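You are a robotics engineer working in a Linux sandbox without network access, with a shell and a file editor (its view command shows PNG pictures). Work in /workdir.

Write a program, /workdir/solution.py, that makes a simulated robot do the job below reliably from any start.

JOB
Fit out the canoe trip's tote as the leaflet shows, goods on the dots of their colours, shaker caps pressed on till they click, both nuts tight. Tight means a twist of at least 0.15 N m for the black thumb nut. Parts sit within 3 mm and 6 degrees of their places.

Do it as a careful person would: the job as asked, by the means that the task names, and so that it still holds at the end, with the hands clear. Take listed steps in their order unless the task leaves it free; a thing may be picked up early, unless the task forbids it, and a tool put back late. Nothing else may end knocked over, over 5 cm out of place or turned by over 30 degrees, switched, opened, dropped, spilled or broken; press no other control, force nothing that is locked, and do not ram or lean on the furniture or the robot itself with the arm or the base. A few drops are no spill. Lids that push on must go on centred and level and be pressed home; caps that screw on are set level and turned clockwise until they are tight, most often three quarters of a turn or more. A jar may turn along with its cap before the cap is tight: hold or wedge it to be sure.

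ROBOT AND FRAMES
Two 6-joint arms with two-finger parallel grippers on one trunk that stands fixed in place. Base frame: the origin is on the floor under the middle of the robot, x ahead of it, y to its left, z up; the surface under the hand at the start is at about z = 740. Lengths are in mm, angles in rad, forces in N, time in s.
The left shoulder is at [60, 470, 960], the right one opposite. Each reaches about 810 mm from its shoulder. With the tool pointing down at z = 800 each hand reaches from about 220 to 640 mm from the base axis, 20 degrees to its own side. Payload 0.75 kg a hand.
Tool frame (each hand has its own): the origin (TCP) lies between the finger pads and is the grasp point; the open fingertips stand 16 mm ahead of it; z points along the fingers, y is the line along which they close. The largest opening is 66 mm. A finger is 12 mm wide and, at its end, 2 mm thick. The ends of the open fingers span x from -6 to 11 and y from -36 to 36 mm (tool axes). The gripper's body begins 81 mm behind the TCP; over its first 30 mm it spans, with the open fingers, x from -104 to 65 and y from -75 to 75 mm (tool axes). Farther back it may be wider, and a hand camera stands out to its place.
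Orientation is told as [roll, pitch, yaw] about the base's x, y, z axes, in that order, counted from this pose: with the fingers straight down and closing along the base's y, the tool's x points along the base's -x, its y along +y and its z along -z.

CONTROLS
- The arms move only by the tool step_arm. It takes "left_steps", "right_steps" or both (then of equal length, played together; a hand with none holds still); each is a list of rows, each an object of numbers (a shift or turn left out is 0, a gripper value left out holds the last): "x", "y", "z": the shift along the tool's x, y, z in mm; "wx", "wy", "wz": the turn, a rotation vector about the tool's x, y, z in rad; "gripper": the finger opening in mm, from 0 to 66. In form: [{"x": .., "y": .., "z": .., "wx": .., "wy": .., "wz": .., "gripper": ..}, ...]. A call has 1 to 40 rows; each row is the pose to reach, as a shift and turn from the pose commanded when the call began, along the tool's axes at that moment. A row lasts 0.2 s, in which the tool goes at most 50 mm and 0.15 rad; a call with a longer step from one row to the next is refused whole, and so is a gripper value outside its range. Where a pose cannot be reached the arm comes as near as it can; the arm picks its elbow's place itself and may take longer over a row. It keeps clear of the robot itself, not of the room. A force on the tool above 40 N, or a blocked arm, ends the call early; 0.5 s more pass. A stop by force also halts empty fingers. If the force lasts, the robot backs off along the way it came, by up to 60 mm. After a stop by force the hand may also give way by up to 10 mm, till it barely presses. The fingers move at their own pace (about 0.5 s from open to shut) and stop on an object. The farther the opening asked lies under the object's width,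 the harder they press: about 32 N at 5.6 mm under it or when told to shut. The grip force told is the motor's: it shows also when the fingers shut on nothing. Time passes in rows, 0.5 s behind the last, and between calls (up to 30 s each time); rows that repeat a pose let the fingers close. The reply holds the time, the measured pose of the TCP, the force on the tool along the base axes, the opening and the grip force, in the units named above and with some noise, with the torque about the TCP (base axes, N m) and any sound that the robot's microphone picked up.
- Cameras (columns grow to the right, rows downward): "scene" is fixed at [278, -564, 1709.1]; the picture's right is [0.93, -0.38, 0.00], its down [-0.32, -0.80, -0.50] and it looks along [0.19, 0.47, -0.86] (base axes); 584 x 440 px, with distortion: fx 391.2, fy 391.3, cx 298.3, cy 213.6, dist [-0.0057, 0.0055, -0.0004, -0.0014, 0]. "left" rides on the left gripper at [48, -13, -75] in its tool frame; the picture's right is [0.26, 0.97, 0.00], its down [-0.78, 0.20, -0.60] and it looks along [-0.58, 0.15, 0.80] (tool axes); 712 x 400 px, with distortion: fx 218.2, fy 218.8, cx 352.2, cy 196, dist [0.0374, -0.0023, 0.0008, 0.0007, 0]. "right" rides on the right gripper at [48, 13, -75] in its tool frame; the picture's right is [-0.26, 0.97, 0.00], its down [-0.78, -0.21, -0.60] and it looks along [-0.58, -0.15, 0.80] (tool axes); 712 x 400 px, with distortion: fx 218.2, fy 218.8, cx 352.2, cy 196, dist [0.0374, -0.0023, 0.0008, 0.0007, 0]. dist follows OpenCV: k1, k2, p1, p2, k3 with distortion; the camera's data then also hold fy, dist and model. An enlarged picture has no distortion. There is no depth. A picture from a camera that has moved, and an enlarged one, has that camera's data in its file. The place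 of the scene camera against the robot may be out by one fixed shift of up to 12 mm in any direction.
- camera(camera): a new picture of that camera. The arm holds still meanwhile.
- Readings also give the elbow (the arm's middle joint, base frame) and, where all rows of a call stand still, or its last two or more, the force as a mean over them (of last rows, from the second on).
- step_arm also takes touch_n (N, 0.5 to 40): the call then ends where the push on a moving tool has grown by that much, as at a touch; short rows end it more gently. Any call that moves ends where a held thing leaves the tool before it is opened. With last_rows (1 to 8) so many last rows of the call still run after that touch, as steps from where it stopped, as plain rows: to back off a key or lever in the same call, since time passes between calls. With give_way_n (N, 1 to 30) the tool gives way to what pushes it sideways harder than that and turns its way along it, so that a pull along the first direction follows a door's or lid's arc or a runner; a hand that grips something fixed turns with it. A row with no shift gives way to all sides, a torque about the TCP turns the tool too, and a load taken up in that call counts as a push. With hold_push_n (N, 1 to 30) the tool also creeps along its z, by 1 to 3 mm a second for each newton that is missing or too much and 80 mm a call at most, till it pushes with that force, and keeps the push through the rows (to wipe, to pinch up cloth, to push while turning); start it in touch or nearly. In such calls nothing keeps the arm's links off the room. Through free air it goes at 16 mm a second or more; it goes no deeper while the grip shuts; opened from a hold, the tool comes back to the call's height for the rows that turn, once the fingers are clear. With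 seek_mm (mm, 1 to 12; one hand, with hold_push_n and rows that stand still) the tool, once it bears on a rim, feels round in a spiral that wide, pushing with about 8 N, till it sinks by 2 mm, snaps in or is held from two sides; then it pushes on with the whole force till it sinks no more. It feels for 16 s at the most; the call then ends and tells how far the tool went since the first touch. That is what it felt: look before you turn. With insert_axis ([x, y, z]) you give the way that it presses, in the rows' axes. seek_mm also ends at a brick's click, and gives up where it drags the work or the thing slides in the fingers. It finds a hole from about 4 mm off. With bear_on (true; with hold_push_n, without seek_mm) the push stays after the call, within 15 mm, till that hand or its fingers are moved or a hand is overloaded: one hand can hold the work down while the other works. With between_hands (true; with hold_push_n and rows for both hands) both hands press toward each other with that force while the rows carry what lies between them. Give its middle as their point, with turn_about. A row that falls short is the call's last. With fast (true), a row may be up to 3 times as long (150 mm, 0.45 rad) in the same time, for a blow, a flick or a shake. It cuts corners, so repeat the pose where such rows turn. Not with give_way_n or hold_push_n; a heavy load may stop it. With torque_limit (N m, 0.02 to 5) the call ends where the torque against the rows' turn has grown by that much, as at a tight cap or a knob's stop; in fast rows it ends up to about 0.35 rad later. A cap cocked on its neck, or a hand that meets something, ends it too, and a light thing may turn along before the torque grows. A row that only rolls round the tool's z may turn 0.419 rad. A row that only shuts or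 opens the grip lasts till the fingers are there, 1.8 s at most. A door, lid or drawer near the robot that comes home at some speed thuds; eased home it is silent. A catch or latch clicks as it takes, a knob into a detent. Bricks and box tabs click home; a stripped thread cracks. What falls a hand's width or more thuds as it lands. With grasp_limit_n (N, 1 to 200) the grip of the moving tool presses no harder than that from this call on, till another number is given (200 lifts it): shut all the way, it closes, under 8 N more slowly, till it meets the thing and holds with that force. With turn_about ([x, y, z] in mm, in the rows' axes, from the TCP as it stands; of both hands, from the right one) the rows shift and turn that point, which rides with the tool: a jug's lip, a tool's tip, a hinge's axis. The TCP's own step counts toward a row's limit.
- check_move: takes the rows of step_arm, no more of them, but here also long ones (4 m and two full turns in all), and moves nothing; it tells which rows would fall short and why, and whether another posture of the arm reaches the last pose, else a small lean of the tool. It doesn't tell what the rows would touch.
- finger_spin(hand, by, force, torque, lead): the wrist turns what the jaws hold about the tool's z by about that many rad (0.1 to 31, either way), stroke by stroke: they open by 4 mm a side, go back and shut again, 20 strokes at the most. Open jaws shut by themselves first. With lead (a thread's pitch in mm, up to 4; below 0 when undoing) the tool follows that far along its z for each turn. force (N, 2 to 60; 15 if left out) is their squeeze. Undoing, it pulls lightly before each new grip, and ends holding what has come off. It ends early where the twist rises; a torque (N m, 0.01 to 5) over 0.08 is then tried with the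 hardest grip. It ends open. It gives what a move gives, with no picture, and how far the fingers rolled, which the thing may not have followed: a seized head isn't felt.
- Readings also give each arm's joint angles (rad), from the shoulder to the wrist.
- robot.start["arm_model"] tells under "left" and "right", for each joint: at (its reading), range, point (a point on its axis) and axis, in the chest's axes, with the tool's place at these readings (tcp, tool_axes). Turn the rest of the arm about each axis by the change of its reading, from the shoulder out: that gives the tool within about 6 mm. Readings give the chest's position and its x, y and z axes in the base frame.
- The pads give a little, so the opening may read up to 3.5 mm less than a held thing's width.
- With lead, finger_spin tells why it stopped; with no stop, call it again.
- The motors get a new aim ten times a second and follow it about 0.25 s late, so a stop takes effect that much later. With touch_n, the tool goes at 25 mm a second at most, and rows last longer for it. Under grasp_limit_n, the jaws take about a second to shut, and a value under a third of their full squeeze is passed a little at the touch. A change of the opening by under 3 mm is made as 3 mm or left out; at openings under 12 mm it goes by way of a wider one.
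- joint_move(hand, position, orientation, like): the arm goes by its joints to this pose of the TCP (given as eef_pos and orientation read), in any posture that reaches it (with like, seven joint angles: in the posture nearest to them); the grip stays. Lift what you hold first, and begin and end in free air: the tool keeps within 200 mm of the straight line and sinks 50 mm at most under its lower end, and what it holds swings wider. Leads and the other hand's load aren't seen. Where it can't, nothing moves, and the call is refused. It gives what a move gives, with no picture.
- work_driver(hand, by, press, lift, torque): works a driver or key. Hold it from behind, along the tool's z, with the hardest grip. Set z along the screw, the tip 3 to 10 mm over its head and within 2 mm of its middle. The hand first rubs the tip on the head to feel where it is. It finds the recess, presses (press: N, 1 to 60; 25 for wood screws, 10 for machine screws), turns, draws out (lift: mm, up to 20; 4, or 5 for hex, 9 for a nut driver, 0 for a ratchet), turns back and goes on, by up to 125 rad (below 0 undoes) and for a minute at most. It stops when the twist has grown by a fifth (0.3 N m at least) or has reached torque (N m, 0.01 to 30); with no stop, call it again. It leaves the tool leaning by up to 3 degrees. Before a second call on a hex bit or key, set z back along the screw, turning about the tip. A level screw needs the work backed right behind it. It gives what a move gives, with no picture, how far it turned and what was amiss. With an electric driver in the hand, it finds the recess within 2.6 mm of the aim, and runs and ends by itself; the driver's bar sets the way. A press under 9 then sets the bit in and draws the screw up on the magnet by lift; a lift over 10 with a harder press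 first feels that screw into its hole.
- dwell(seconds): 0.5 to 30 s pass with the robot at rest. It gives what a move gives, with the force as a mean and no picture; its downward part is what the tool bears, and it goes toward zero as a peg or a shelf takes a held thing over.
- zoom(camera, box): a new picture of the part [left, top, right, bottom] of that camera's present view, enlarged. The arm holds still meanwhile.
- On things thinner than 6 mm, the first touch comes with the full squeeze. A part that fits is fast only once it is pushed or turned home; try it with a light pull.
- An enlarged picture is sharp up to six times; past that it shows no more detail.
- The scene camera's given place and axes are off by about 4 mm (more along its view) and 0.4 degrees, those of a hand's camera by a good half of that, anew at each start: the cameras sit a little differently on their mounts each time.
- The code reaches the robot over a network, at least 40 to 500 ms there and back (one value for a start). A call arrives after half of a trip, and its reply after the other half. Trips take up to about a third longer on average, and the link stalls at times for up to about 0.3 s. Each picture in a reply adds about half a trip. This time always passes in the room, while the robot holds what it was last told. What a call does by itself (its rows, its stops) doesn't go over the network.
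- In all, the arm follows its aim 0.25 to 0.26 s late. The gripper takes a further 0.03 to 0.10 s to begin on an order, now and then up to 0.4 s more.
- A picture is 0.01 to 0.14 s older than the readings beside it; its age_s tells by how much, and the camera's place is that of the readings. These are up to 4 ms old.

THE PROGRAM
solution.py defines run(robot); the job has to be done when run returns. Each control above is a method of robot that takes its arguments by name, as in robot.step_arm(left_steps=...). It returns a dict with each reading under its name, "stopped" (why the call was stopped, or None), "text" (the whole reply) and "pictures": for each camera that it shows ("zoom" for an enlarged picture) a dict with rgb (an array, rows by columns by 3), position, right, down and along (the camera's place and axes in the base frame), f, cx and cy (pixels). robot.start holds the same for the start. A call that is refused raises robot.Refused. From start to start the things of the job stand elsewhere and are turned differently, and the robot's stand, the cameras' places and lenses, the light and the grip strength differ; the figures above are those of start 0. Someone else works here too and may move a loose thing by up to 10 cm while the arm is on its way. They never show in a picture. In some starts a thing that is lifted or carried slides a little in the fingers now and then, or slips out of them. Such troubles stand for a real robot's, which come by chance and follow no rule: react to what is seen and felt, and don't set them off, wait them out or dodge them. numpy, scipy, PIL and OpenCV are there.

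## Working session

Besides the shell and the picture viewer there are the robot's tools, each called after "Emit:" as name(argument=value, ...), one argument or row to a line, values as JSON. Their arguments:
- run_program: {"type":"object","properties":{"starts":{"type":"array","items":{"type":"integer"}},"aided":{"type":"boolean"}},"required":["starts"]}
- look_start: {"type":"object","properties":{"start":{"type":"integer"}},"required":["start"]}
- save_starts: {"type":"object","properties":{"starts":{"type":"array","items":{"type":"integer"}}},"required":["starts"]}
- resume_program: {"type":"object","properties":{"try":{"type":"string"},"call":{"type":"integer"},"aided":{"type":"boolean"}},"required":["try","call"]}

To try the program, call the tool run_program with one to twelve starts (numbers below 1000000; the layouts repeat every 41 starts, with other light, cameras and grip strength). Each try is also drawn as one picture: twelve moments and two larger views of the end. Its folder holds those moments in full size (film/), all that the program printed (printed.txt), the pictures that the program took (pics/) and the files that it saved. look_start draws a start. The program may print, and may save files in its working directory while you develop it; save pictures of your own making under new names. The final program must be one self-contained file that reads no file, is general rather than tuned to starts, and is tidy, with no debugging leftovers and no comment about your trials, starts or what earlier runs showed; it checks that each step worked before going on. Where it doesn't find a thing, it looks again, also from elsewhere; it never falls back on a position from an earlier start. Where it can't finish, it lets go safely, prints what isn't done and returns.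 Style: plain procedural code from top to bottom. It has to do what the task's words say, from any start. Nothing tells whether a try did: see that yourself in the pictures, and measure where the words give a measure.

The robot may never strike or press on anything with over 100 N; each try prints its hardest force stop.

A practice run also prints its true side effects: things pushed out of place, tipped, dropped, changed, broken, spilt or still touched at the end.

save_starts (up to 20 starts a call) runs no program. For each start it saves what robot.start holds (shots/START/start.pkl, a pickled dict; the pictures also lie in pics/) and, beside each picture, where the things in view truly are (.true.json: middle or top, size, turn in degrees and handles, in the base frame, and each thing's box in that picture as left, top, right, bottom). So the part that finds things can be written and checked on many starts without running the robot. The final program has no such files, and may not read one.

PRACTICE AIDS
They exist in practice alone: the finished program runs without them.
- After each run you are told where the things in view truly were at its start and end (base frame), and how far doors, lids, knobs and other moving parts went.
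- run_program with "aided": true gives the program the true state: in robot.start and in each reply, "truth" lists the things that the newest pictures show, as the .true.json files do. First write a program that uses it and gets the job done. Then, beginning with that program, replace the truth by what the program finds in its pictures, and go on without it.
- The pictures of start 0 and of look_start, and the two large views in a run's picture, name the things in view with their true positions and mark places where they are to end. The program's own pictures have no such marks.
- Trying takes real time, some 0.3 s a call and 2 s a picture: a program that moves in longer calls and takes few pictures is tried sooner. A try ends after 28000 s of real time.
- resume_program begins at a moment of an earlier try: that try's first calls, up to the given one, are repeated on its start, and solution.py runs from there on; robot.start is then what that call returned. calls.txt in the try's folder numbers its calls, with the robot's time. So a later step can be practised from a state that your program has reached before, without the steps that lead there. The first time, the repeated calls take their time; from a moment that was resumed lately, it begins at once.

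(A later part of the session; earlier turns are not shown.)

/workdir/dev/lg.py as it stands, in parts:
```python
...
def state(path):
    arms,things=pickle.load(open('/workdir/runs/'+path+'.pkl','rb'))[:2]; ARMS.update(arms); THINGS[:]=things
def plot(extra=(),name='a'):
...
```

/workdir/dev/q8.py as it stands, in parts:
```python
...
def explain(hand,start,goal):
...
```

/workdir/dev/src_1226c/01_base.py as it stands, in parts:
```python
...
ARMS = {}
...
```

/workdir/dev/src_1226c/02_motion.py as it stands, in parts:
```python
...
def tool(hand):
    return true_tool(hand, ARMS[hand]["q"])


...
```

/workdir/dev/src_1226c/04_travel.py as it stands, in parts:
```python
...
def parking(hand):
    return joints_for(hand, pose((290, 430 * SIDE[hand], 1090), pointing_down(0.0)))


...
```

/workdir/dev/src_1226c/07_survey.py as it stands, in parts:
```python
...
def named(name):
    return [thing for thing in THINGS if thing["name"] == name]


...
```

```bash
cd /workdir/dev; cat src/11_steps.py; cat ulib.py; cat lg.py
```

```text
# ---------------------------------------------------------------- the steps of the leaflet

STROKE = 2.3


def slot_in(thing, seat, half, mouths):
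    """Lower a divider or the bar into its guides, which begin at the heights mouths, while the other hand watches."""
    tote, (*_, width, top, high) = named("tote")[0], HOLDS[thing["kind"]]
    hand, seat = fetch(thing, tote, seat)
    P, ends = tote["pose"] @ seat, [(-half, 0, 0), (half, 0, 0)]
    turns = (0.3, -0.3, 0.0) if thing["kind"] == "long divider" else (0.0,)
    turn = next((turn for turn in turns if joints_for(hand, over(hand, P @ pose(axes=rot_z(turn)), high), -0.05) is not None), 0.0)
    travel(hand, posture(hand, over(hand, P @ pose(axes=rot_z(turn)), high)))
    marks = apply(P, [(x, 0, z) for x in np.linspace(-half - 10, half + 10, 5) for z in (mouths[-1] + 3, high + top)])
    watch(OTHER[hand], marks, P[:3, 1])

    def look():
        check_held([snap(hand, np.vstack([around(tote["pose"] @ seat, 70, 60), around(tote["pose"], 70, 60), corners_of(thing)])),
                    snap(OTHER[hand], marks, 25)], hand, tote)
        dbg('    at', off_by(thing, tote["pose"] @ seat, ends))  #DBG
        return tote["pose"] @ seat

    def slides_home():
        height = mouths[-1] - 7
        while height > 0 and off_by(thing, look(), ends)[1] < height + 4.5:
            height = height - 13 if height > 16 else -3
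            lower(hand, tote["pose"] @ seat, height, 2.0)
        if height < 0 and off_by(thing, tote["pose"] @ seat)[1] > 2:
            press(hand, apply(tool(hand), (0, 0, 10)), [10])
        return height < 0 and max(off_by(thing, look(), ends)) < 2.5

    if turn:
        glide(hand, over(hand, look(), high))
    for _ in range(6):
        glide(hand, over(hand, look(), high))
        if all(enter(hand, tote["pose"] @ seat, mouth, ends) for mouth in mouths) and slides_home():
            let_go(hand, width + 8, 40)
            thing.update(on=tote, pose=tote["pose"] @ seat)
            return
        lift(hand, high - off_by(thing, tote["pose"] @ seat)[1])
    raise Trouble(f"the {thing['name']} doesn't go in")


def put_long_divider():
    slot_in(named("long divider")[0], flat(0, 0, z=FLOOR), 133.8, [WALL - FLOOR])


def put_short_divider(number):
    """The short dividers go in from the right to the left."""
    x = (number - 1) * PITCH * np.sign(named("tote")[0]["pose"][1, 0])
    divider = next(thing for thing in named("short divider") if thing["on"] is not named("tote")[0])
    slot_in(divider, flat(x, 0, math.pi / 2, FLOOR), 67.9, [60.0, WALL - FLOOR])


def dot_of(good):
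    return pose(DOTS[list(GOODS).index(good["name"])])


def sits_on_dot(hand, good, within):
    """Look at a thing in the tote, from elsewhere if it doesn't show well; returns whether it stands on its dot."""
    tote = named("tote")[0]
    open_wide(hand)
    for attempt in range(2):
        if attempt or np.linalg.norm(tool(hand)[:3, 3] - good["pose"][:3, 3]) > 220:
            watch(hand, around(good["pose"], 25, 90) + 50 * UP, UP, 220.0 - 30 * attempt)
        views = [snap(hand, around(good["pose"], 60, 110))]
        fit_standing(views, tote)
        if fit_rider(views, good) >= 0.4:
            dbg('  on dot', good['name'], off_by(good, tote['pose'] @ dot_of(good))[0])  #DBG
            return off_by(good, tote["pose"] @ dot_of(good))[0] < within
    good["on"] = None
    raise Trouble(f"the {good['name']} doesn't show in the tote")


def put_good(name):
    """Stand one of the goods on its dot, and set it right as long as the picture shows it off."""
    tote, good = named("tote")[0], named(name)[0]
    for within in (1.5, 1.6, 1.9, 2.1):
        hand, seat = fetch(good, tote, dot_of(good))
        travel(hand, posture(hand, over(hand, tote["pose"] @ seat, 72)))
        check_held([snap(hand, np.vstack([around(tote["pose"] @ seat, 60, 60), corners_of(good)]))], hand, tote)
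        P = tote["pose"] @ seat
        glide(hand, over(hand, P, 68))
        glide(hand, over(hand, P, 15), 10.0)
        stand(hand, P, 1.1)
        leave(hand, P, tote)
        if sits_on_dot(hand, good, within):
            return
    raise Trouble(f"the {name} doesn't stay on its dot")


def put_cap(name):
    """Set the nearest cap on a shaker and press it till it snaps."""
    tote, shaker = named("tote")[0], named(name)[0]
    if shaker["kind"] == "capped shaker":
        return put_good(name)
    cap = min(named("cap"), key=lambda cap: np.linalg.norm(cap["pose"][:2, 3] - (250, 0)))
    hand, seat = fetch(cap, shaker, pose((0, 0, 76)))
    travel(hand, posture(hand, over(hand, shaker["pose"] @ seat, 35)))
    for _ in range(4):
        views = [snap(hand, np.vstack([around(shaker["pose"] @ seat, 60, 10), corners_of(cap)]))]
        check_held(views, hand, tote)
        fit_rider(views, shaker)
        P = shaker["pose"] @ seat
        glide(hand, over(hand, P, 23))
        hover(hand, P, 10, [(0, 0, 0)], 0.6)
        if lower(hand, P, -1, 3.0) < 5 and press(hand, cap["pose"][:3, 3], (14, 18, 22, 26, 30)):
            break
        glide(hand, over(hand, P, 35))
    else:
        raise Trouble(f"the cap doesn't snap onto the {name}")
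    forget(cap)
    shaker.update({"kind": "capped shaker", "in hand": cap["in hand"] @ pose(-75 * UP), "home": (shaker["pose"], tote)})
    ARMS[hand]["held"] = shaker
    P = pose(apply(tote["pose"], dot_of(shaker)[:3, 3]), P[:3, :3])
    stand(hand, P, 1.1)
    leave(hand, P, tote)
    if not sits_on_dot(hand, shaker, 1.6):
        put_good(name)


def check_goods():
    """Before the bar shuts them in, look at all goods once more and set right any that has left its dot."""
    for good in sorted((named(name)[0] for name in GOODS), key=lambda good: good["pose"][1, 3]):
        hand = nearest_hand(good)
        park(OTHER[hand])
        if not good["on"] or not sits_on_dot(hand, good, 2.1):
            put_good(good["name"])


def put_bar():
    slot_in(named("bar")[0], flat(0, 0, z=POST), STUD_X, [STUD - POST])


def twist(hand):
    """The torque with which the hand turns clockwise, friction included."""
    return -ARMS[hand]["torque"] @ tool(hand)[:3, 2]


def tighten(hand, idle):
    """Turn on in small steps, far enough for the pads to bite on the nut's facets; returns the highest twist."""
    twists = [0.0]
    while len(twists) < 15 and twists[-1] < 0.28 and SIDE[hand] * ARMS[hand]["aim"][5] > -2.85:
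        roll(hand, 0.05, 0.03)
        twists.append(twist(hand) - idle)
    dbg('    twists', np.array(twists[1:]), idle)  #DBG
    return max(twists)


def stroke(hand):
    """How far the wrist may still turn clockwise in this stroke."""
    return STROKE + SIDE[hand] * ARMS[hand]["aim"][5]


def turn_nut(hand, idles):
    """Turn the nut in the fingers through a stroke with the wrist alone; returns whether it got tight."""
    while stroke(hand) > 0.1:
        went = roll(hand, min(stroke(hand), 1.7), 0.15, torque_limit=0.1)
        dbg('    turned', stroke(hand), went, twist(hand), apply(tool(hand), (0, 0, 10)) - STATE['P'][:3, 3], ARMS[hand]['width'])  #DBG
        if ARMS[hand]["width"] < 22:
            return False
        if went and twist(hand) < np.median(idles) + 0.08:
            idles.append(twist(hand))
        else:
            highest = tighten(hand, np.median(idles))
            if highest > 0.13:
                return highest > 0.21
    return False


def stud_seat(side):
    """The seat of the nut on the left (1) or right (-1) stud."""
    return flat(side * STUD_X * np.sign(named("tote")[0]["pose"][1, 0]), 0, z=POST + 16)


def start_nut(side):
    """Set a nut on a stud and give it a first turn, so that the thread holds it."""
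    tote = named("tote")[0]
    nut = max((nut for nut in named("nut") if "side" not in nut), key=lambda nut: side * nut["pose"][1, 3])
    hand, seat = fetch(nut, tote, stud_seat(side))
    seat = seat @ pose(axes=rot_z(STROKE - SIDE[hand] * posture(hand, over(hand, tote["pose"] @ seat, 30))[5]))
    for _ in range(4):
        T = over(hand, tote["pose"] @ seat, 30)
        aside = joints_for(hand, T @ pose((-28, 0, 0)))
        travel(hand, posture(hand, T) if aside is None else aside)
        check_held([snap(hand, np.vstack([around(tote["pose"] @ seat, 45, 10), corners_of(nut)]))], hand, tote)
        P = tote["pose"] @ seat
        glide(hand, over(hand, P, 25))
        hover(hand, P, 11, [(0, 0, 0)], 0.5)
        lower(hand, P, 2.5, 3.0)
        roll(hand, stroke(hand), 0.15)
        shows = fit_held([snap(hand, np.vstack([around(P, 45, 10), corners_of(nut)]))], hand, tote) >= 0.4
        aside, height = off_by(nut, tote["pose"] @ seat)
        dbg('  started', aside, height)  #DBG
        if shows and aside < 1.8 and height < 7.5:
            let_go(hand, 40, 30)
            nut.update(on=tote, side=side, pose=tote["pose"] @ seat @ pose(height * UP))
            return
        roll(hand, stroke(hand) - 2 * STROKE, 0.3)
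        lift(hand, 20)
    raise Trouble("the nut doesn't start on its stud")


def nut_height(hand, nut, seat):
    """Look at a nut on its stud; returns how high it stands over its seat."""
    tote = named("tote")[0]
    open_wide(hand)
    views = [snap(hand, around(tote["pose"] @ seat, 45, 22))]
    fit_standing(views, tote)
    nut["pose"] = tote["pose"] @ seat @ pose(off_by(nut, tote["pose"] @ seat)[1] * UP)
    share = overall(fit(views, [nut], [loose(nut, (0.5, 0.5, 2.5))]))
    dbg('  nut height', share, apply(inverse(tote["pose"] @ seat), nut["pose"][:3, 3]))  #DBG
    if share < 0.35:
        raise Trouble("the nut doesn't show on its stud")
    return off_by(nut, tote["pose"] @ seat)[1]


def tighten_nut(side):
    """Run a nut down stroke by stroke; the fingers stay over the bar, and go up while the wrist turns back."""
    tote, seat = named("tote")[0], stud_seat(side)
    nut = next(nut for nut in named("nut") if nut.get("side") == side)
    hand = nearest_hand(nut)
    out = math.atan2(*(nut["pose"][:3, 3] - SHOULDER[hand])[1::-1])
    travel(hand, posture(hand, pose(apply(tote["pose"] @ seat, 50 * UP), pointing_down(out))))
    idles, tight = [0.07], 0
    for _ in range(14):
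        roll(hand, stroke(hand) - STROKE - 2.75, 0.4)
        height = nut_height(hand, nut, seat)
        place = apply(tote["pose"] @ seat, (22.5 + 0.7 * height) * UP)
        STATE['P'] = tote["pose"] @ seat  #DBG
        settle(hand, pose(place, pointing_down(yaw_of(tool(hand)) + math.pi)), [(0, 0, 10)], 1.0)
        close_on(hand, 27.3)
        tight = tight + 1 if turn_nut(hand, idles) else 0
        let_go(hand, OPEN, 25)
        if tight >= 2 and nut_height(hand, nut, seat) < 2.5:
            return
    raise Trouble("the nut doesn't get tight")


# ---------------------------------------------------------------- the job

def steps():
    """The steps in the leaflet's order, as (what it is for, function, arguments)."""
    inner_first = sorted(GOODS, key=lambda name: (-GOODS[name][2], abs(GOODS[name][1])))
    return ([("the tote's place", arrange, ()), ("the long divider", put_long_divider, ())]
            + [(f"short divider {number + 1}", put_short_divider, (number,)) for number in range(3)]
            + [(f"the {name}", put_good, (name,)) for name in inner_first]
            + [(f"the {name}'s cap", put_cap, (name,)) for name in inner_first[4:]]
            + [("the check of the goods", check_goods, ()), ("the bar", put_bar, ())]
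            + [(f"{doing} the {name} nut", step, (SIDE[name],))
               for doing, step in (("starting", start_nut), ("tightening", tighten_nut)) for name in HANDS[::-1]])


def carry_out(step, arguments):
    """Do a step; after a mishap, look where everything is and do it again."""
    for attempt in range(6):
        try:
            if attempt:
                free_hands()
                find_again()
            return step(*arguments)
        except Trouble as trouble:
            print(f"Mishap: {trouble}.")
            dbg('TROUBLE', trouble, [f.name for f in traceback.extract_tb(trouble.__traceback__)]); keep(f'trouble{STATE["calls"] - 1}')  #DBG
    raise Trouble("a step keeps failing")


def run(robot):
    wake(robot)
    to_do = steps()
    try:
        find_tote_and_calibrate()
        find_all()
        while to_do:
            keep(f'k{len(steps()) - len(to_do)}')  #DBG
            carry_out(*to_do[0][1:])
            to_do.pop(0)
    except (Trouble, robot.Refused) as trouble:
        print(f"Stopped, since {trouble}. Not done: " + ", ".join(name for name, *_ in to_do) + ".")
    try:
        free_hands()
    except (Trouble, robot.Refused) as trouble:
        print(f"The hands aren't drawn back, since {trouble}.")


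def restore(robot, path):
    wake(robot)
    arms, things = pickle.load(open(path, 'rb'))[:2]
    for h in HANDS:
        for k in ('trim', 'stand', 'bias', 'looks', 'held'): ARMS[h][k] = arms[h][k]
    THINGS[:] = things
    STATE['calls'] = -1
    note(robot.start)
    for h in HANDS:
        restart(h)
        if np.abs(arms[h]['q'] - ARMS[h]['q']).max() < 0.01: ARMS[h].update(aim=arms[h]['aim'], slack=arms[h]['slack'])
        else: dbg('state differs', h)


def keep(name):
    pickle.dump((ARMS, THINGS, STATE['calls']), open(name + '.pkl', 'wb')); dbg('KEEP', name)


def test(robot, path, fn):
    restore(robot, path)
    try: fn()
    except Exception: dbg(traceback.format_exc()[-900:])
    finally: pickle.dump(LOG, open('log.pkl', 'wb'))


def go_on(first, last=99):
    for k, (name, step, arguments) in enumerate(steps()):
        if first <= k <= last:
            keep(f'k{k}'); carry_out(step, arguments)
    keep('end')
    free_hands()


whole_run = run
def run(robot):
    try: whole_run(robot)
    except Exception: dbg(traceback.format_exc()[-900:]); print('CRASH')
    finally: pickle.dump(LOG, open('log.pkl', 'wb'))
"""offline helpers for logs"""
import sys,pickle,os,numpy as np,cv2
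sys.path.insert(0,'/workdir')
import solution as S
from solution import *
S.dbg=lambda *a: print(*[np.round(v,2).tolist() if isinstance(v,(np.ndarray,float,np.floating)) else v for v in a])
def load(run):
    L=pickle.load(open(f'/workdir/runs/{run}/log.pkl','rb'))
    V={}
    for e in L:
        if e[0]=='view':
            v=dict(e[1]); v['rgb']=cv2.imdecode(v['rgb'],1); v['things']=e[2]; v['truth']=e[3]; v['trims']=e[4]; V[v['call']]=v
    return L,V
def use(v):
    for h in HANDS: ARMS[h]={'trim':v['trims'][h],'stand':true_stand(h,v['trims'][h])}
    THINGS[:]=v['things']
def save(imgs,name='a',cols=2,scale=1.0):
    imgs=[cv2.resize(i,None,fx=scale,fy=scale,interpolation=cv2.INTER_AREA if scale<1 else cv2.INTER_CUBIC) for i in imgs]
    h=max(i.shape[0] for i in imgs); w=max(i.shape[1] for i in imgs)
    rows=-(-len(imgs)//cols); out=np.zeros((rows*h,cols*w,3),np.uint8)
    for k,i in enumerate(imgs):
        if i.ndim==2: i=np.dstack([i]*3)
        out[k//cols*h:k//cols*h+i.shape[0],k%cols*w:k%cols*w+i.shape[1]]=np.clip(i,0,255)
    cv2.imwrite(f'/workdir/pics/{name}.png',out[...,::-1])
def lifted(v): return (np.sqrt(v['rgb']/255.)*255).astype(np.uint8)
def overlay(v,things,others=None,lift=False,col=(255,0,255)):
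    im=lifted(v) if lift else v['rgb'].copy()
    for t in things:
        _,px,_=outline(v,t,things if others is None else others)
        for p in px: cv2.circle(im,(int(round(p[0]*8)),int(round(p[1]*8))),5,col,-1,cv2.LINE_AA,3)
    cv2.putText(im,str(v['call']),(5,20),0,0.6,(255,255,0),2)
    return im
def rect(v,T,o,a,b,ra,rb,k=4,step=10,lift=True,label=''):
    """image on the plane o + s*a + t*b (frame T); s to the right, t upward"""
    s,t=np.meshgrid(np.arange(ra[0],ra[1],1/k),np.arange(rb[1],rb[0],-1/k))
    P=np.array(o,float)+s[...,None]*np.array(a,float)+t[...,None]*np.array(b,float)
    im=cv2.remap(lifted(v) if lift else v['rgb'],project(v,apply(T,P)).astype(np.float32),None,cv2.INTER_CUBIC)
    ov=im.copy()
    for x in range(int(np.ceil(ra[0]/step))*step,int(ra[1]),step):
        c=int(round((x-ra[0])*k)); cv2.line(ov,(c,0),(c,im.shape[0]),(0,255,255) if x else (255,0,0),1)
    for y in range(int(np.ceil(rb[0]/step))*step,int(rb[1]),step):
        r=int(round((rb[1]-y)*k)); cv2.line(ov,(0,r),(im.shape[1],r),(0,255,255) if y else (255,0,0),1)
    im=cv2.addWeighted(im,0.7,ov,0.3,0)
    every=step*(1 if step*k>=36 else 2)
    for x in range(int(np.ceil(ra[0]/every))*every,int(ra[1]),every): cv2.putText(im,str(x),(int((x-ra[0])*k)-8,12),0,0.35,(255,255,255),1)
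    for y in range(int(np.ceil(rb[0]/every))*every,int(rb[1]),every): cv2.putText(im,str(y),(1,int((rb[1]-y)*k)+4),0,0.35,(255,255,255),1)
    cv2.putText(im,str(v['call'])+label,(30,30),0,0.5,(255,255,0),1)
    return im
def survey_of(run):
    L,V=load(run); vs=[V[c] for c in [e for e in L if e[0]=='survey'][0][1]]; use(vs[-1]); return L,vs
def truth_of(s):
    import json,glob
    d={}
    for f in glob.glob(f'/workdir/shots/{s}/pics/*.true.json'):
        e=json.load(open(f)); e=e if isinstance(e,list) else e.get('things',e)
        for t in e: d[(t['name'],tuple(t['centre']))]=t
    return list(d.values())
def mosaic(vs,z=740,cell=2.5):
    corner=(150,-750); size=(int(800/cell),int(1500/cell))
    st=[]
    for v in vs:
        im,seen=plan_view(v,z,corner,size,cell); im[~seen]=np.nan; st.append(im)
    st=np.array(st); m=np.nan_to_num(np.nanmedian(st,0)); n=(~np.isnan(st[...,0])).sum(0)
    return m.transpose(1,0,2)[::-1,::-1].copy(),n.T[::-1,::-1]
def jac(hand,q):
    T=forward(hand,q); J=[]
    for j in range(6):
        U=forward(hand,q+1e-5*np.eye(6)[j]); J.append(np.r_[(U[:3,3]-T[:3,3])/1e3,turn_of(pose(axes=U[:3,:3]@T[:3,:3].T))]/1e-5)
    return np.array(J).T
def enter(v):
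    """state as it was at a view"""
    use(v); th=[dict(t) for t in v['things']]; THINGS[:]=th
    for t in th:
        if t.get('on') is not None: t['on']=named(t['on']['name'])[0]
    for h in HANDS: ARMS[h].update(held=None,width=66.,q=parking(h))
    ARMS[v['hand']].update(q=v['q'],width=v['width'])
def held_of(v):
    return min((t for t in THINGS if 'in hand' in t),key=lambda t:np.linalg.norm((v['tool']@t['in hand'])[:3,3]-t['pose'][:3,3]))
def state(path):
    arms,things=pickle.load(open('/workdir/runs/'+path+'.pkl','rb'))[:2]; ARMS.update(arms); THINGS[:]=things
def plot(extra=(),name='a'):
    im=np.full((750,1400,3),255,np.uint8); px=lambda p:(int(700-p[1]),int(900-p[0]))
    for t in [{'kind':'base','pose':np.eye(4)}]+THINGS+list(extra):
        for c in SHAPES[t['kind']]['corners']:
            h=cv2.convexHull(np.array([px(p) for p in apply(t['pose'],c)])); cv2.polylines(im,[h],True,t.get('col',(0,0,0)),1)
        if 'name' in t: cv2.putText(im,t['name'][:6],px(t['pose'][:3,3]),0,0.4,(0,0,255),1)
    for h in HANDS: cv2.circle(im,px(SHOULDER[h]),585,(0,160,0),1)
    save([im],name,1,0.7)
```

```bash
cd /workdir/dev; cat src/05_vision.py src/06_calib.py
```

```text
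# ---------------------------------------------------------------- pictures and edge fits

WIDE = {"f": 218.2, "cx": 352.2, "cy": 196.0, "size": (712, 400)}


def project(view, points):
    seen = apply(inverse(view["pose"]), points)
    depth = np.maximum(seen[..., 2:], 1e-3)
    return view["f"] * seen[..., :2] / depth + (view["cx"], view["cy"])


def in_frame(view, pixels, margin=3):
    return ((pixels >= margin) & (pixels <= np.array(view["size"]) - 1 - margin)).all(-1)


def wide_view(hand, T):
    return dict(WIDE, pose=T @ true_mount(hand))


def snap(hand, points=None, margin=8):
    """An enlarged picture from a hand's camera, of its whole view or of the part that holds the points."""
    arm = ARMS[hand]
    box = np.array([0, 0, *WIDE["size"]], float)
    if points is not None:
        view = wide_view(hand, tool(hand))
        pixels = np.clip(project(view, points), 0, WIDE["size"])
        middle, half = (pixels.max(0) + pixels.min(0)) / 2, (pixels.max(0) - pixels.min(0)) / 2 + margin
        half = min(356.0, max(half[0], half[1] * 1.78, 60.0)) * np.array([1, 1 / 1.78])
        middle = np.clip(middle, half, WIDE["size"] - half)
        box = np.concatenate([middle - half, middle + half])
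    picture = note(STATE["robot"].zoom(camera=hand, box=[round(v) for v in box]))["pictures"]["zoom"]
    axes = Rotation.from_matrix(np.array([picture["right"], picture["down"], picture["along"]]).T).as_matrix()
    read = pose(picture["position"], axes) @ inverse(MOUNT[hand])
    arm["looks"] += 1
    bias = np.concatenate([read[:3, 3] - arm["read"][:3, 3], turn_of(read @ inverse(arm["read"]))])
    arm["bias"] += (bias - arm["bias"]) / min(arm["looks"], 8)
    q = arm["q"] = backward(hand, read)
    carry_along(hand)
    rgb = np.asarray(picture["rgb"], np.uint8)
    view = {"hand": hand, "q": q, "tool": true_tool(hand, q), "width": arm["width"], "rgb": rgb, "size": rgb.shape[1::-1],
            "f": picture["f"], "cx": picture["cx"], "cy": picture["cy"]}
    view["pose"] = view["tool"] @ true_mount(hand)
    view["hands"] = fingers(view["tool"], arm["width"]) + other_arm(hand)
    view['call'] = STATE['calls']; LOG.append(('view', {k: (cv2.imencode('.jpg', v, [1, 97])[1] if k == 'rgb' else v) for k, v in view.items()}, [dict(t) for t in THINGS], STATE.get('truth'), {h: ARMS[h]['trim'].copy() for h in HANDS}))  #DBG
    return view


def toned(view, coarse=1):
    """The picture with its dark parts lifted and its grain smoothed."""
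    if ("toned", coarse) not in view:
        view["toned", coarse] = cv2.GaussianBlur(np.sqrt(view["rgb"].astype(np.float32) * 255), (0, 0), 0.4 + 0.4 * coarse)
    return view["toned", coarse]


def sampled(image, pixels, outside=None):
    border = {"borderMode": cv2.BORDER_REPLICATE} if outside is None else {"borderValue": (outside,) * 3}
    return cv2.remap(image, pixels.astype(np.float32), None, cv2.INTER_LINEAR, **border)


def covered(view, points):
    """Which of the points lie behind the robot's fingers or its other arm."""
    return hidden(points, view["pose"][:3, 3], solids_of(view["hands"], 0.8))


def outline(view, thing, others):
    """The visible edge points of a thing: their places, their pixels and the edges' normals in the picture."""
    form, eye = SHAPES[thing["kind"]], view["pose"][:3, 3]
    rows = [form["edges"]]
    near = apply(inverse(thing["pose"]), eye)
    for a, ra, b, rb in form["barrels"]:
        axis = np.subtract(b, a)
        share = (near - a) @ axis / (axis @ axis)
        aside = near - a - share * axis
        reach, radius = np.linalg.norm(aside), ra + (rb - ra) * share
        if abs(radius) < reach:
            for s in (-1, 1):
                out = rot_about(axis / np.linalg.norm(axis) * s * math.acos(radius / reach)) @ aside / reach
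                rows.append(edge(a + ra * out, b + rb * out))
    rows = np.vstack(rows)
    points = apply(thing["pose"], rows[:, :3])
    pixels = project(view, points)
    along = project(view, points + rows[:, 3:] @ thing["pose"][:3, :3].T) - pixels
    length = np.linalg.norm(along, axis=1)
    keep = np.flatnonzero(in_frame(view, pixels) & (length > 4 * SPREAD[:len(rows)]))
    keep = keep[~hidden(points[keep], eye, solids_of([thing], -0.4))]
    keep = keep[~hidden(points[keep], eye, solids_of(all_but(others, thing), -0.3))]
    keep = keep[~covered(view, points[keep])]
    along = along[keep] / length[keep, None]
    return points[keep], pixels[keep], np.column_stack([along[:, 1], -along[:, 0]])


def edge_profiles(view, pixels, normals, reach, coarse):
    """The colour contrast across each edge point, in half steps from -reach to reach; a step is coarse pixels."""
    steps = np.arange(-2 * reach - 2, 2 * reach + 3) / 2 * coarse
    across = pixels[:, None] + steps[:, None] * normals[:, None]
    along = np.column_stack([-normals[:, 1], normals[:, 0]])[:, None]
    colours = sum(sampled(toned(view, coarse), across + k * coarse * along) for k in (-1.5, 0.0, 1.5)) / 3
    contrast = np.linalg.norm(colours[:, 4:] - colours[:, :-4], axis=2)
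    return np.where(in_frame(view, across[:, 2:-2], 1), contrast, 0)


def edge_rates(view, points, normals):
    """How far each edge moves across itself in the picture for a shift of its point, in pixels per mm."""
    seen = apply(inverse(view["pose"]), points)
    rates = np.column_stack([normals, -(normals * seen[:, :2]).sum(1) / seen[:, 2]]) * view["f"] / seen[:, 2:]
    return rates @ view["pose"][:3, :3].T


def loose(item, shift, turn=0.0, about=None):
    """A thing or view whose pose a fit may change, by about that many mm and degrees along the axes of about."""
    sigma = np.concatenate([np.broadcast_to(shift, 3), np.radians(np.broadcast_to(turn, 3))])
    return {"item": item, "first": item["pose"], "about": twisted(twist_of(item["pose"] if about is None else about)),
            "sigma": np.maximum(sigma, (1e-3, 1e-3, 1e-3, 1e-6, 1e-6, 1e-6))}


def gather(views, things, free, reach, doubt):
    """Edge profiles of the things in the views, with how each answers to the free poses (in sigmas).

    The profiles are made coarse enough for doubt sigmas to move an edge by no more than a few steps.
    """
    profiles, slopes, owners = [], [], []
    others = THINGS + all_but(things, *THINGS)
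    for view in views:
        for index, thing in enumerate(things):
            points, pixels, normals = outline(view, thing, others)
            if not len(points):
                continue
            rates = edge_rates(view, points, normals)
            slope = np.zeros((len(points), 6 * len(free)))
            for k, entry in enumerate(free):
                way = 1 if entry["item"] is thing or entry["item"] is thing.get("on") else -1 if entry["item"] is view else 0
                if way:
                    local = rates @ entry["about"][:3, :3]
                    arms = apply(inverse(entry["about"]), points)
                    slope[:, 6 * k:6 * k + 6] = way * np.hstack([local, np.cross(arms, local)]) * entry["sigma"]
            coarse = int(np.clip(round(doubt * np.median(np.linalg.norm(slope, axis=1)) / 5), 1, 5))
            profiles.append(edge_profiles(view, pixels, normals, reach, coarse))
            slopes.append(slope / coarse)
            owners.append(np.full(len(points), index))
    if not profiles:
        return np.zeros((0, 4 * reach + 1)), np.zeros((0, 6 * len(free))), np.zeros(0, int)
    return np.vstack(profiles), np.vstack(slopes), np.concatenate(owners)


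def edge_peaks(profiles):
    """Where each profile has its peaks, as a strength from 0 to 1, and the peaks' places to a part of a step."""
    left, middle, right = profiles[:, :-2], profiles[:, 1:-1], profiles[:, 2:]
    peak = (middle > left) & (middle >= right) & (middle > 3.0)
    fine = np.where(peak, 0.5 * (left - right) / np.minimum(left - 2 * middle + right, -1e-6), 0)
    places = (np.arange(middle.shape[1]) - middle.shape[1] // 2 + fine) / 2
    return np.where(peak, middle ** 2 / (middle ** 2 + 10.0 ** 2), 0), places


def best_guess(strength, slopes, state, rng):
    """Search all free poses at once for the shift that puts most edges on peaks."""
    pick = rng.permutation(len(slopes))[:500]
    strength, slopes = strength[pick].astype(np.float32), slopes[pick]
    worth = max(10.0, len(pick) / 6)
    rows, middle = np.arange(len(pick)), strength.shape[1] // 2
    guesses, spread = np.zeros((1, len(state))), 1.0
    for blur, count, keep in ((6.0, 3000, 30), (4.0, 1500, 15), (2.5, 900, 6), (2.0, 500, 1)):
        table = cv2.sepFilter2D(strength, -1, np.exp(-0.5 * (np.arange(-18, 19) / blur) ** 2), np.ones(1), borderType=cv2.BORDER_CONSTANT)
        table = np.minimum(table, 1.0)
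        table[:, [0, -1]] = table.mean()
        scale = np.minimum(spread, blur / (1e-6 + np.sqrt((slopes ** 2).mean(0)))) if spread < 1 else 1.0
        trials = np.vstack([guesses, guesses[rng.integers(len(guesses), size=count)] + scale * rng.normal(size=(count, len(state)))])
        places = np.clip(np.rint(2 * trials @ slopes.T).astype(int) + middle, 0, 2 * middle)
        score = table[rows, places].mean(1) * worth - 0.5 * ((trials + state) ** 2).sum(1) / 2
        guesses, spread = trials[np.argsort(-score)[:keep]], spread * 0.4
    return guesses[0]


def fit(views, things, free, reach=12):
    """Change the free poses so that the things' edges lie on those in the pictures.

    Returns for each thing the share of its visible edge points that found an edge and their number, and leaves
    in each free entry how sure its pose now is (spread, in mm and rad) and what the pictures told of it (weight).
    """
    rng = np.random.default_rng(1)
    state = np.zeros(6 * len(free))
    for width, doubt in ((reach, 1.0), (4, 0.5), (2, 0.2), (1, 0.0)):
        first = doubt == 1.0
        profiles, slopes, owners = gather(views, things, free, reach if first else 2 * width + 1, doubt)
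        if len(profiles) < 6:
            for entry in free:
                entry.update(spread=entry["sigma"], weight=np.zeros((6, 6)))
            return [(0.0, 0)] * len(things)
        strength, places = edge_peaks(profiles)
        change = best_guess(strength, slopes, state, rng) if first else np.zeros(len(state))
        for _ in range(4):
            off = places - (slopes @ change)[:, None]
            merit = strength / (1 + (off / (2.0 if first else max(0.7, 0.6 * width))) ** 2) ** 2
            best = np.arange(len(merit)), merit.argmax(1)
            weights = merit[best]
            told = slopes.T @ (slopes * weights[:, None])
            change = np.linalg.solve(told + np.eye(len(state)), slopes.T @ (weights * places[best]) - state)
        state += change
        for k, entry in enumerate(free):
            move = entry["about"] @ twisted(state[6 * k:6 * k + 6] * entry["sigma"]) @ inverse(entry["about"])
            put(entry["item"], move @ entry["first"])
    spread = np.sqrt(np.diag(np.linalg.inv(told + np.eye(len(state)))))
    for k, entry in enumerate(free):
        part = slice(6 * k, 6 * k + 6)
        entry.update(spread=spread[part] * entry["sigma"], weight=told[part, part] / np.outer(entry["sigma"], entry["sigma"]))
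    found = np.where(np.abs(off[best]) < 1.3, strength[best], 0)
    return [(found[owners == i].mean() if (owners == i).any() else 0.0, int((owners == i).sum())) for i in range(len(things))]


def overall(shares):
    """The share of all the edge points of several things that found an edge."""
    shares = np.reshape(shares, (-1, 2))
    return shares[:, 0] @ shares[:, 1] / (shares[:, 1].sum() + 5)


def plan_view(view, z, corner, size, cell):
    """The picture laid onto the level plane at height z, and where in it that plane is in sight of the camera."""
    x, y = np.meshgrid(corner[0] + cell * np.arange(size[0]), corner[1] + cell * np.arange(size[1]))
    pixels = project(view, np.dstack([x, y, 0 * x + z]))
    if "clear" not in view:
        u, v = np.meshgrid(np.arange(0, view["size"][0] + 4, 4.0), np.arange(0, view["size"][1] + 4, 4.0))
        rays = np.column_stack([(u.ravel() - view["cx"]) / view["f"], (v.ravel() - view["cy"]) / view["f"], np.ones(u.size)])
        view["clear"] = (~covered(view, apply(view["pose"], 130 * rays))).reshape(u.shape).astype(np.float32)
    seen = (sampled(view["clear"], pixels / 4, 0) > 0.99) & in_frame(view, pixels, 1)
    return sampled(toned(view), pixels), seen


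# ---------------------------------------------------------------- finding the tote and calibrating the arms

TRIM_SIGMA = np.concatenate([np.radians([3, 2, 2, 6, 3, 3]), [2, 2, 2], np.radians([0.25] * 3),
                             np.radians([1e-3, 0.04, 0.08, 0.2, 0.2, 1e-3]), np.radians([0.1, 0.25, 0.1, 0.1, 0.1, 0.03]),
                             [3, 3, 1.5], np.radians([0.3, 0.3, 1e-3])])


def disc(inner, outer, cell):
    steps = cell * np.arange(-int(outer / cell), int(outer / cell) + 1)
    radius = np.hypot(*np.meshgrid(steps, steps))
    kernel = ((radius >= inner) & (radius <= outer)).astype(np.float32)
    return kernel / kernel.sum()


def find_dots(view, around, radius, yaws):
    """Look for the pattern of coloured dots; returns which dots were seen, and their places on the tote's floor."""
    cell, pad = 2.0, 60
    size = int(2 * radius / cell) + 2 * pad
    corner = np.array(around[:2]) - cell * size / 2
    image, seen = plan_view(view, TABLE + FLOOR, corner, (size, size), cell)
    image = np.log(image ** 2 / 255 + 12)
    inside, outside = (cv2.filter2D(image, -1, disc(a, b, cell)) for a, b in ((0, 11), (21, 27)))
    uneven = np.sqrt(np.maximum(0, cv2.filter2D(image ** 2, -1, disc(0, 13, cell)) - cv2.filter2D(image, -1, disc(0, 13, cell)) ** 2).sum(2))
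    tint, whole = inside - outside, cv2.filter2D(seen.astype(np.float32), -1, disc(0, 22, cell)) > 0.97
    likeness = []
    for wanted in DOT_TINTS:
        size_of, share = np.linalg.norm(wanted), tint @ wanted / (wanted @ wanted)
        astray = np.linalg.norm(tint - share[..., None] * wanted, axis=2) / size_of
        likeness.append((whole * np.exp(-(astray / 0.4) ** 2 - (np.log(np.maximum(share, 1e-3)) / 0.6) ** 2
                                        - (uneven / (0.3 * size_of)) ** 2)).astype(np.float32))
    near = [cv2.dilate(like, np.ones((7, 7))) for like in likeness]
    best = (0.0,)
    for yaw in yaws:
        for scale in (0.93, 1.0, 1.07):
            steps = np.rint(scale * DOTS @ rot_z(yaw).T / cell).astype(int)[:, :2]
            total = sum(like[pad + j:size - pad + j, pad + i:size - pad + i] for like, (i, j) in zip(near, steps))
            row, column = np.unravel_index(total.argmax(), total.shape)
            best = max(best, (total[row, column], steps + (pad + column, pad + row)), key=lambda entry: entry[0])
    which, places = [], []
    for index, (i, j) in enumerate(best[1] if best[0] > 2 else ()):
        patch = likeness[index][j - 5:j + 6, i - 5:i + 6]
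        if patch.size == 121 and patch.max() > 0.25:
            weights = np.maximum(patch - 0.6 * patch.max(), 0)
            middle = np.array([weights.sum(0), weights.sum(1)]) @ np.arange(-5, 6) / weights.sum()
            which.append(index)
            places.append([*(corner + cell * (middle + (i, j))), TABLE + FLOOR])
    dbg('    dots', best[0], which)  #DBG
    return which, np.array(places)


def laid_on(model, places):
    """The level pose that lays the model points on the places."""
    a, b = model - model.mean(0), places - places.mean(0)
    yaw = math.atan2((a[:, 0] * b[:, 1] - a[:, 1] * b[:, 0]).sum(), (a[:, :2] * b[:, :2]).sum())
    return flat(*(places.mean(0) - rot_z(yaw) @ model.mean(0))[:2], yaw)


def sight_of_tote(view, around, radius, yaws, doubt):
    """Where the camera stands in the tote's frame, from the dots and then the edges; None if it isn't plain to see."""
    which, places = find_dots(view, around, radius, yaws)
    if len(which) < 5:
        return None
    tote = {"kind": "tote", "pose": laid_on(DOTS[which], places)}
    pixels, dots, first = project(view, places), apply(tote["pose"], DOTS[which]), view["pose"]
    scale = np.array([40, 40, 10, 0.1, 0.1, 0.1]) * doubt
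    frame = pose(first[:3, 3])

    def misfit(x):
        trial = dict(view, pose=frame @ twisted(x * scale) @ inverse(frame) @ first)
        return np.concatenate([(project(trial, dots) - pixels).ravel() / (view["f"] / 250), x])

    view = dict(view, pose=frame @ twisted(least_squares(misfit, np.zeros(6), loss="soft_l1").x * scale) @ inverse(frame) @ first)
    for shift, turn in ((2.0, 2.0), (1.0, 0.5)):
        entry = loose(tote, shift, turn)
        (share, count), = fit([view], [tote], [entry], reach=12)
    dbg('    sight', share, count, entry['spread'][:3], np.degrees(entry['spread'][3:]))  #DBG
    if share < 0.45 or count < 150:
        return None
    return {"hand": view["hand"], "q": view["q"], "tote": inverse(view["pose"]) @ tote["pose"], "weight": entry["weight"]}


def calibrate(sights):
    """Fit both arms' errors and the tote's place to all sights of the tote; returns the tote's pose."""
    def camera(sight, trim):
        return true_tool(sight["hand"], sight["q"], trim) @ true_mount(sight["hand"], trim)

    roots = []
    for sight in sights:
        spread = np.linalg.inv(sight["weight"] + 1e-6 * np.eye(6)) + np.diag([0.2, 0.2, 0.2, 6e-4, 6e-4, 6e-4]) ** 2
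        roots.append(np.linalg.cholesky(np.linalg.inv(spread)).T)

    def misfits(x):
        trims = {"left": x[3:33] * TRIM_SIGMA, "right": x[33:] * TRIM_SIGMA}
        seat = inverse(flat(*x[:3]))
        return [root @ twist_of(seat @ camera(sight, trims[sight["hand"]]) @ sight["tote"]) for sight, root in zip(sights, roots)]

    seen = camera(sights[0], ARMS[sights[0]["hand"]]["trim"]) @ sights[0]["tote"]
    first = np.concatenate([seen[:2, 3], [yaw_of(seen)]] + [ARMS[hand]["trim"] / TRIM_SIGMA for hand in HANDS])
    x = least_squares(lambda x: np.concatenate(misfits(x) + [x[3:]]), first, loss="soft_l1", f_scale=3.0, x_scale="jac", max_nfev=25).x
    for hand, trim in zip(HANDS, x[3:].reshape(2, -1) * TRIM_SIGMA):
        ARMS[hand].update(trim=trim, stand=true_stand(hand, trim))
    dbg('  calib', len(sights), x[:2], math.degrees(x[2]), np.array([np.linalg.norm(m) for m in misfits(x)]).round(1))  #DBG
    return flat(*x[:3])


def lookout(hand, point, eye, yaw):
    """The tool pose whose camera stands at eye and has the point in the clear part of its picture."""
    sight = (np.asarray(point, float) - eye) / np.linalg.norm(np.asarray(point, float) - eye)
    axes = pointing_down(yaw)
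    clear = axes @ np.array([-math.sin(0.17), 0.0, math.cos(0.17)])
    turn = np.cross(clear, sight)
    axes = rot_about(turn / (np.linalg.norm(turn) + 1e-9) * math.acos(min(1.0, clear @ sight))) @ axes
    return pose(eye - axes @ MOUNT[hand][:3, 3], axes)


def calibration_stands(hand, tote, count):
    """Joint angles that differ as much as they can and from which the hand sees the dots."""
    rng = np.random.default_rng(2)
    dots, stands = apply(tote["pose"], DOTS), []
    for _ in range(2500):
        eye = apply(tote["pose"], (rng.uniform(-330, 330), rng.uniform(-190, 190), rng.uniform(290, 430)))
        T = lookout(hand, dots.mean(0) + rng.normal(size=3) * (40, 40, 0), eye, rng.uniform(-math.pi, math.pi))
        q = joints_for(hand, T, 0.15)
        if q is None or T[2, 3] < TABLE + STUD + 65 or T[0, 3] > tote["pose"][0, 3] + 60 or T[2, 2] > -0.7:
            continue
        view = wide_view(hand, T)
        rim = np.vstack([dots + 20 * heading(a) for a in (0, 1.57, 3.14, 4.71)])
        seen = in_frame(view, project(view, rim), 15) & ~hidden(rim, eye, solids_of(fingers(T, OPEN) + [tote], -0.3))
        if seen.reshape(4, 8).all(0).sum() >= 7:
            stands.append(q)
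        if len(stands) > 90:
            break
    chosen = [ARMS[hand]["q"]]
    for _ in range(min(count, len(stands))):
        chosen.append(max(stands, key=lambda q: min(np.linalg.norm((q - c) * (2, 2, 1.2, 2, 1.5, 0.5)) for c in chosen)))
    return sorted(chosen[1:], key=lambda q: q[5] * np.sign(-ARMS[hand]["q"][5] + 1e-6))


def find_tote_and_calibrate():
    sights, tote = [], None
    for hand in HANDS:
        park(hand)
    for hand in HANDS:
        for x, y, yaw in ((470, 30, 0.0), (560, 30, 0.0), (400, 30, 0.0), (480, 30, 3.0), (480, 150, 0.0), (480, -100, 0.0)):
            if tote is not None:
                x, y = (np.array((x, y)) - (470, 30)) / 2 + tote["pose"][:2, 3]
            eye = np.array([min(x - 110, 400), y * 0.6 + 130 * SIDE[hand], 1130])
            q = joints_for(hand, lookout(hand, (x, y, TABLE), eye, -yaw * SIDE[hand]))
            if q is None:
                continue
            sweep(hand, [q], 40.0)
            view = snap(hand, [(x + a, y + b, TABLE) for a in (-150, 150) for b in (-230, 230)])
            sight = sight_of_tote(view, (x, y), 220, np.radians(np.arange(0, 360, 4)), 1.0)
            if sight:
                break
        else:
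            raise Trouble("the tote isn't to be found")
        sights.append(sight)
        tote = {"kind": "tote", "name": "tote", "pose": calibrate(sights)}
        for number, q in enumerate(calibration_stands(hand, tote, STATE.get('ncal', 9))):
            sweep(hand, [q], 40.0)
            view = snap(hand, apply(tote["pose"], [(a, b, c) for a in (-140, 140) for b in (-74, 74) for c in (0, WALL)]))
            sight = sight_of_tote(view, tote["pose"][:3, 3], 50, yaw_of(tote["pose"]) + np.radians([-8, -4, 0, 4, 8]), 0.5)
            if sight:
                sights.append(sight)
                if number < 2:
                    tote["pose"] = calibrate(sights)
        tote["pose"] = calibrate(sights)
        park(hand)
    LOG.append(('sights', sights))  #DBG
    THINGS.append(tote)
    return tote
```

```bash
cd /workdir/dev; cat q8.py; cat q6.py; cat dry2.py; cat u41.py; cat d.sh; cat build.sh; cat ed.py; tail -30 ../runs/043_start16/dbg.txt | cut -c1-220
```

```text
from lg import *
def why(hand,path,solids,ends):
    path=np.array(path)
    if not in_range(path,-0.1): return 'range',path.min(0).round(2),path.max(0).round(2)
    if np.abs(np.diff(path,axis=0)).max()>0.4: return 'jump'
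    for k,q in enumerate(path):
        parts=moving_parts(hand,q)
        wanted=min([14.0]+[room-1.5+0.1*np.linalg.norm(parts[2]['pose'][:3,3]-place) for place,room in ends])
        r=[round(room_for([p],solids),1) for p in parts]+[round(off_base(hand,q),1)]
        if min(r)<wanted: return 'room',k,len(path),r,round(wanted,1)
    return 'ok'
def explain(hand,start,goal):
    solids=obstacles(hand)
    ends=[(true_tool(hand,q)[:3,3],min(room_for(moving_parts(hand,q),solids),off_base(hand,q))) for q in (start,goal)]
    print(ends,start.round(2),goal.round(2))
    for rise in (25,55,90,130,180):
        a,b=raised(hand,start,rise),raised(hand,goal,rise)
        print(rise,a is None or a.round(2),b is None or b.round(2))
        a=start if a is None else a; b=goal if b is None else b
        for x,y in ((start,a),(a,b),(b,goal)): print('    ',why(hand,leg(hand,x,y),solids,ends))
if __name__=='__main__':
    state('032_start2/trouble402')
    salt=named('salt shaker')[0]; tote=named('tote')[0]
    p=next_carry(salt,seat_site(salt,tote,dot_of(salt)))
    salt['pose']=p['from']['pose']; h=p['hand']; a=ARMS[h]; a['held']=salt; a['width']=47; salt['in hand']=inverse(p['grip'])
    print(ARMS['left']['q'],parking('left')); ARMS['left']['q']=parking('left')
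    explain(h,posture(h,over(h,p['from']['pose'],46)),posture(h,over(h,p['to']['pose'],46)))
    state('032_start9/trouble97'); h='right'; bar=named('bar')[0]
    P=flat(436.8,-373.33,math.radians(-29.78))
    explain(h,ARMS[h]['aim'],posture(h,over(h,P,30)))
    plot([dict(kind='bar',pose=P,col=(255,0,0))])
from lg import *
import time
for d in (0,10,19,23):
    state('032_start2/trouble402')
    salt=named('salt shaker')[0]; tote=named('tote')[0]
    out=(salt['pose'][:3,3]-SHOULDER['right'])*(1,1,0); salt['pose']=shifted(salt['pose'],d*out/np.linalg.norm(out))
    print('dist',np.linalg.norm(out)+d)
    for k in range(4):
        tg=seat_site(salt,tote,dot_of(salt)); t=time.time()
        p=next_carry(salt,tg)
        print(p and (p['hand'],round(p['cost'],2),round(180-math.degrees(tilt_of(p['grip']))),p['onto'] is tg,p['to']['pose'][:2,3].round(),p['from']['q'].round(2),p['to']['q'].round(2)),round(time.time()-t,1))
        if not p or p['onto'] is tg: break
        salt['pose']=p['from']['pose']; h=p['hand']; a=ARMS[h]; a['held']=salt; a['width']=47; salt['in hand']=inverse(p['grip'])
        r=route(h,posture(h,over(h,p['from']['pose'],46)),posture(h,over(h,p['to']['pose'],46))); print('  route',r and [len(x) for x in r], r and max(tilt_of(true_tool(h,q)@salt['in hand']) for l in r for q in l))
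        a['held']=None
        salt['pose']=p['to']['pose']
from dry import *
def take(t,p): t['pose']=p['to']['pose']
def set_down(h,P): pass
def drag_tote(W): print('drag',six(W).round(0)[[0,1,5]],drag_grip(stops_to(W)) is not None); named('tote')[0]['pose']=W
S.take,S.set_down,S.drag_tote=take,set_down,drag_tote
for a in sys.argv[1:]:
    s=int(a); world(s); t0=time.time()
    if s<10:
        THINGS[:]=pickle.load(open(f'/workdir/runs/014_start{s}/state2.pkl','rb'))[1]
    else:
        for t in THINGS:
            if 'divider' in t['kind']: t['on']=named('rack')[0]
    tote=named('tote')[0]; print('start',s,six(tote['pose']).round(0)[[0,1,5]],end=' ')
    try: arrange()
    except Trouble as e: print(e)
    print('%.0fs'%(time.time()-t0),flush=True)

def run(robot): test(robot,'/workdir/runs/039_start14/k11.pkl', lambda: go_on(11,11))
#!/bin/bash
# d.sh run [extra grep -v pattern]
grep -v -E "${2:-XXXX}" /workdir/runs/$1/dbg.txt | sed -E 's/\[\[([0-9.]+, [0-9.]+)\](, \[[0-9., ]+\])*\]/[\1]/; s/ sd .*//; s/np.float32//; s/ +/ /g' | cut -c1-${W:-170}
#!/bin/bash
# build.sh [test.py]  -> debug build with the given run();   build.sh final -> stripped
cd /workdir/dev
if [ "$1" = final ]; then cat src/*.py | grep -v '#DBG$' > ../solution.py
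else cat src/*.py $1 > ../solution.py; fi
python3 -m py_compile ../solution.py && wc -l ../solution.py
def sub(f,a,b):
    f='/workdir/dev/src/'+f if '/' not in f else f
    s=open(f).read(); assert s.count(a)>=1,(f,a); open(f,'w').write(s.replace(a,b,1))
def cut(f,a,b,new):
    f='/workdir/dev/src/'+f
    s=open(f).read(); i=s.index(a); j=s.index(b,i+1) if b else len(s); open(f,'w').write(s[:i]+new+s[j:])
[350 768s]     settle right 5 0.77 [-0.57]
[351 770s]     lower -2.5 [0.23, -0.8, 0.66, 0.0, 0.16, -0.06] [-2.7, -3.8, 4.1]
[355 775s]     fit tote 0.81 1331 moved [0.07, -0.29, -0.13, -0.11, -0.07, -0.02]
[355 775s]     rider oil flask 0.81 [-0.08, -0.31, 0.71]
[355 775s]   on dot oil flask 0.66
[355 775s] KEEP k8
[355 775s] plan match tin right 0.81 30.0 True [262.5, 23.21, 740.0]
[357 784s]     fit match tin 0.75 332 moved [-0.63, -0.14, 0.34, -0.03, -0.08, -0.0]
[362 796s]     settle right 4 0.77 [-1.21]
[363 798s]   gripped match tin 45.9 [3.9, -0.91, 3.58, 0.15, 0.52, -0.11]
[366 809s]     held match tin [0.77, 327.0] 0.0 slid [1.36, -0.05, -0.67, 0.06, -0.09, -0.03] base [1.36, -0.05, -0.67, 0.06, -0.09, -0.03]
[368 814s]     settle right 2 1.09 [-0.05]
[369 816s]     lower -3 [0.96, -0.97, -0.45, 0.12, -0.33, -0.26] [-0.9, -0.8, 2.9]
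[371 820s] plan match tin left 0.11 0.0 False [335.57, 158.45, 748.92]
[375 831s]     fit match tin 0.56 295 moved [0.03, 0.08, 0.37, 0.05, 0.09, -0.0]
[378 838s]     settle left 2 0.96 [0.44]
[379 840s]   gripped match tin 45.5 [-0.1, -0.6, -0.19, 0.07, 0.09, -0.13]
[381 844s]   !! left ['heard: thud', 'stopped in row 8 (left hand): the held thing left the tool; the commanded pose is now the measured one']
[381 844s] TROUBLE the left hand was stopped on its way ['carry_out', 'put_good', 'travel', 'follow']
[381 844s] KEEP trouble380
[383 848s] TROUBLE the left hand can't draw back ['carry_out', 'free_hands', 'park']
[383 848s] KEEP trouble382
[383 848s] TROUBLE the left hand can't draw back ['carry_out', 'free_hands', 'park']
[383 848s] KEEP trouble382
[383 848s] TROUBLE the left hand can't draw back ['carry_out', 'free_hands', 'park']
[383 848s] KEEP trouble382
[383 848s] TROUBLE the left hand can't draw back ['carry_out', 'free_hands', 'park']
[383 848s] KEEP trouble382
[383 848s] TROUBLE the left hand can't draw back ['carry_out', 'free_hands', 'park']
[383 848s] KEEP trouble382
```

```bash
cd /workdir/dev; ./build.sh ulib.py; cat > q20.py <<'E'
from q8 import *
state('043_start16/trouble382')
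h='left'
print(ARMS[h]['q'].round(2), ARMS[h]['aim'].round(2), tool(h)[:3,3].round(), ARMS[h]['held'], ARMS[h]['width'])
print(named('match tin')[0]['pose'][:3,3])
explain(h,ARMS[h]['aim'],parking(h))
state('043_start16/trouble380')
print(ARMS[h]['q'].round(2), ARMS[h]['aim'].round(2), tool(h)[:3,3].round(), ARMS[h]['width'])
plot()
E
python3 q20.py
```

```text
2366 ../solution.py
[ 1.16  0.48  1.12 -0.06  1.58 -0.24] [ 1.16  0.48  1.12 -0.06  1.58 -0.24] [263.  23. 989.] None 65.9
[262.50421468  25.30479159 902.40502116]
[(array([263.09059764,  23.29882958, 988.58130952]), 5.53302001953125), (array([ 290.00118866,  429.99970512, 1089.99907679]), 30.0)] [ 1.16  0.48  1.12 -0.06  1.58 -0.24] [ 0.2  -0.42  1.89 -0.07  1.7   0.2 ]
25 [ 1.16  0.48  1.03 -0.06  1.66 -0.24] [ 0.2  -0.41  1.8  -0.07  1.78  0.2 ]
     ('room', 2, 5, [5.0, 5.1, 30.0, 30.0, 30.0], np.float64(5.3))
     ('room', 1, 50, [16.7, 5.1, 30.0, 30.0, 30.0], np.float64(7.1))
     ok
55 [ 1.16  0.49  0.91 -0.06  1.77 -0.24] [ 0.2  -0.38  1.67 -0.07  1.88  0.2 ]
     ('room', 1, 9, [4.8, 4.7, 30.0, 30.0, 30.0], np.float64(4.7))
     ok
     ok
90 [ 1.16  0.54  0.71 -0.06  1.92 -0.24] [ 0.2  -0.34  1.52 -0.07  2.    0.2 ]
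     ('room', 2, 17, [4.9, 4.3, 30.0, 30.0, 30.0], np.float64(5.2))
     ok
     ok
130 [ 1.16  0.59  0.47 -0.06  2.06 -0.24] [ 0.2  -0.28  1.31 -0.07  2.14  0.2 ]
     ('room', 2, 26, [4.9, 4.5, 30.0, 30.0, 30.0], np.float64(5.2))
     ok
     ok
180 [ 1.16  0.48  0.5  -0.06  1.95 -0.24] [ 0.2  -0.29  1.13 -0.07  2.14  0.2 ]
     ('room', 1, 25, [5.2, 4.4, 30.0, 30.0, 30.0], np.float64(4.8))
     ok
     ok
[ 1.16  0.48  1.12 -0.06  1.58 -0.24] [ 1.16  0.48  1.12 -0.06  1.58 -0.24] [263.  23. 989.] 0.0
```

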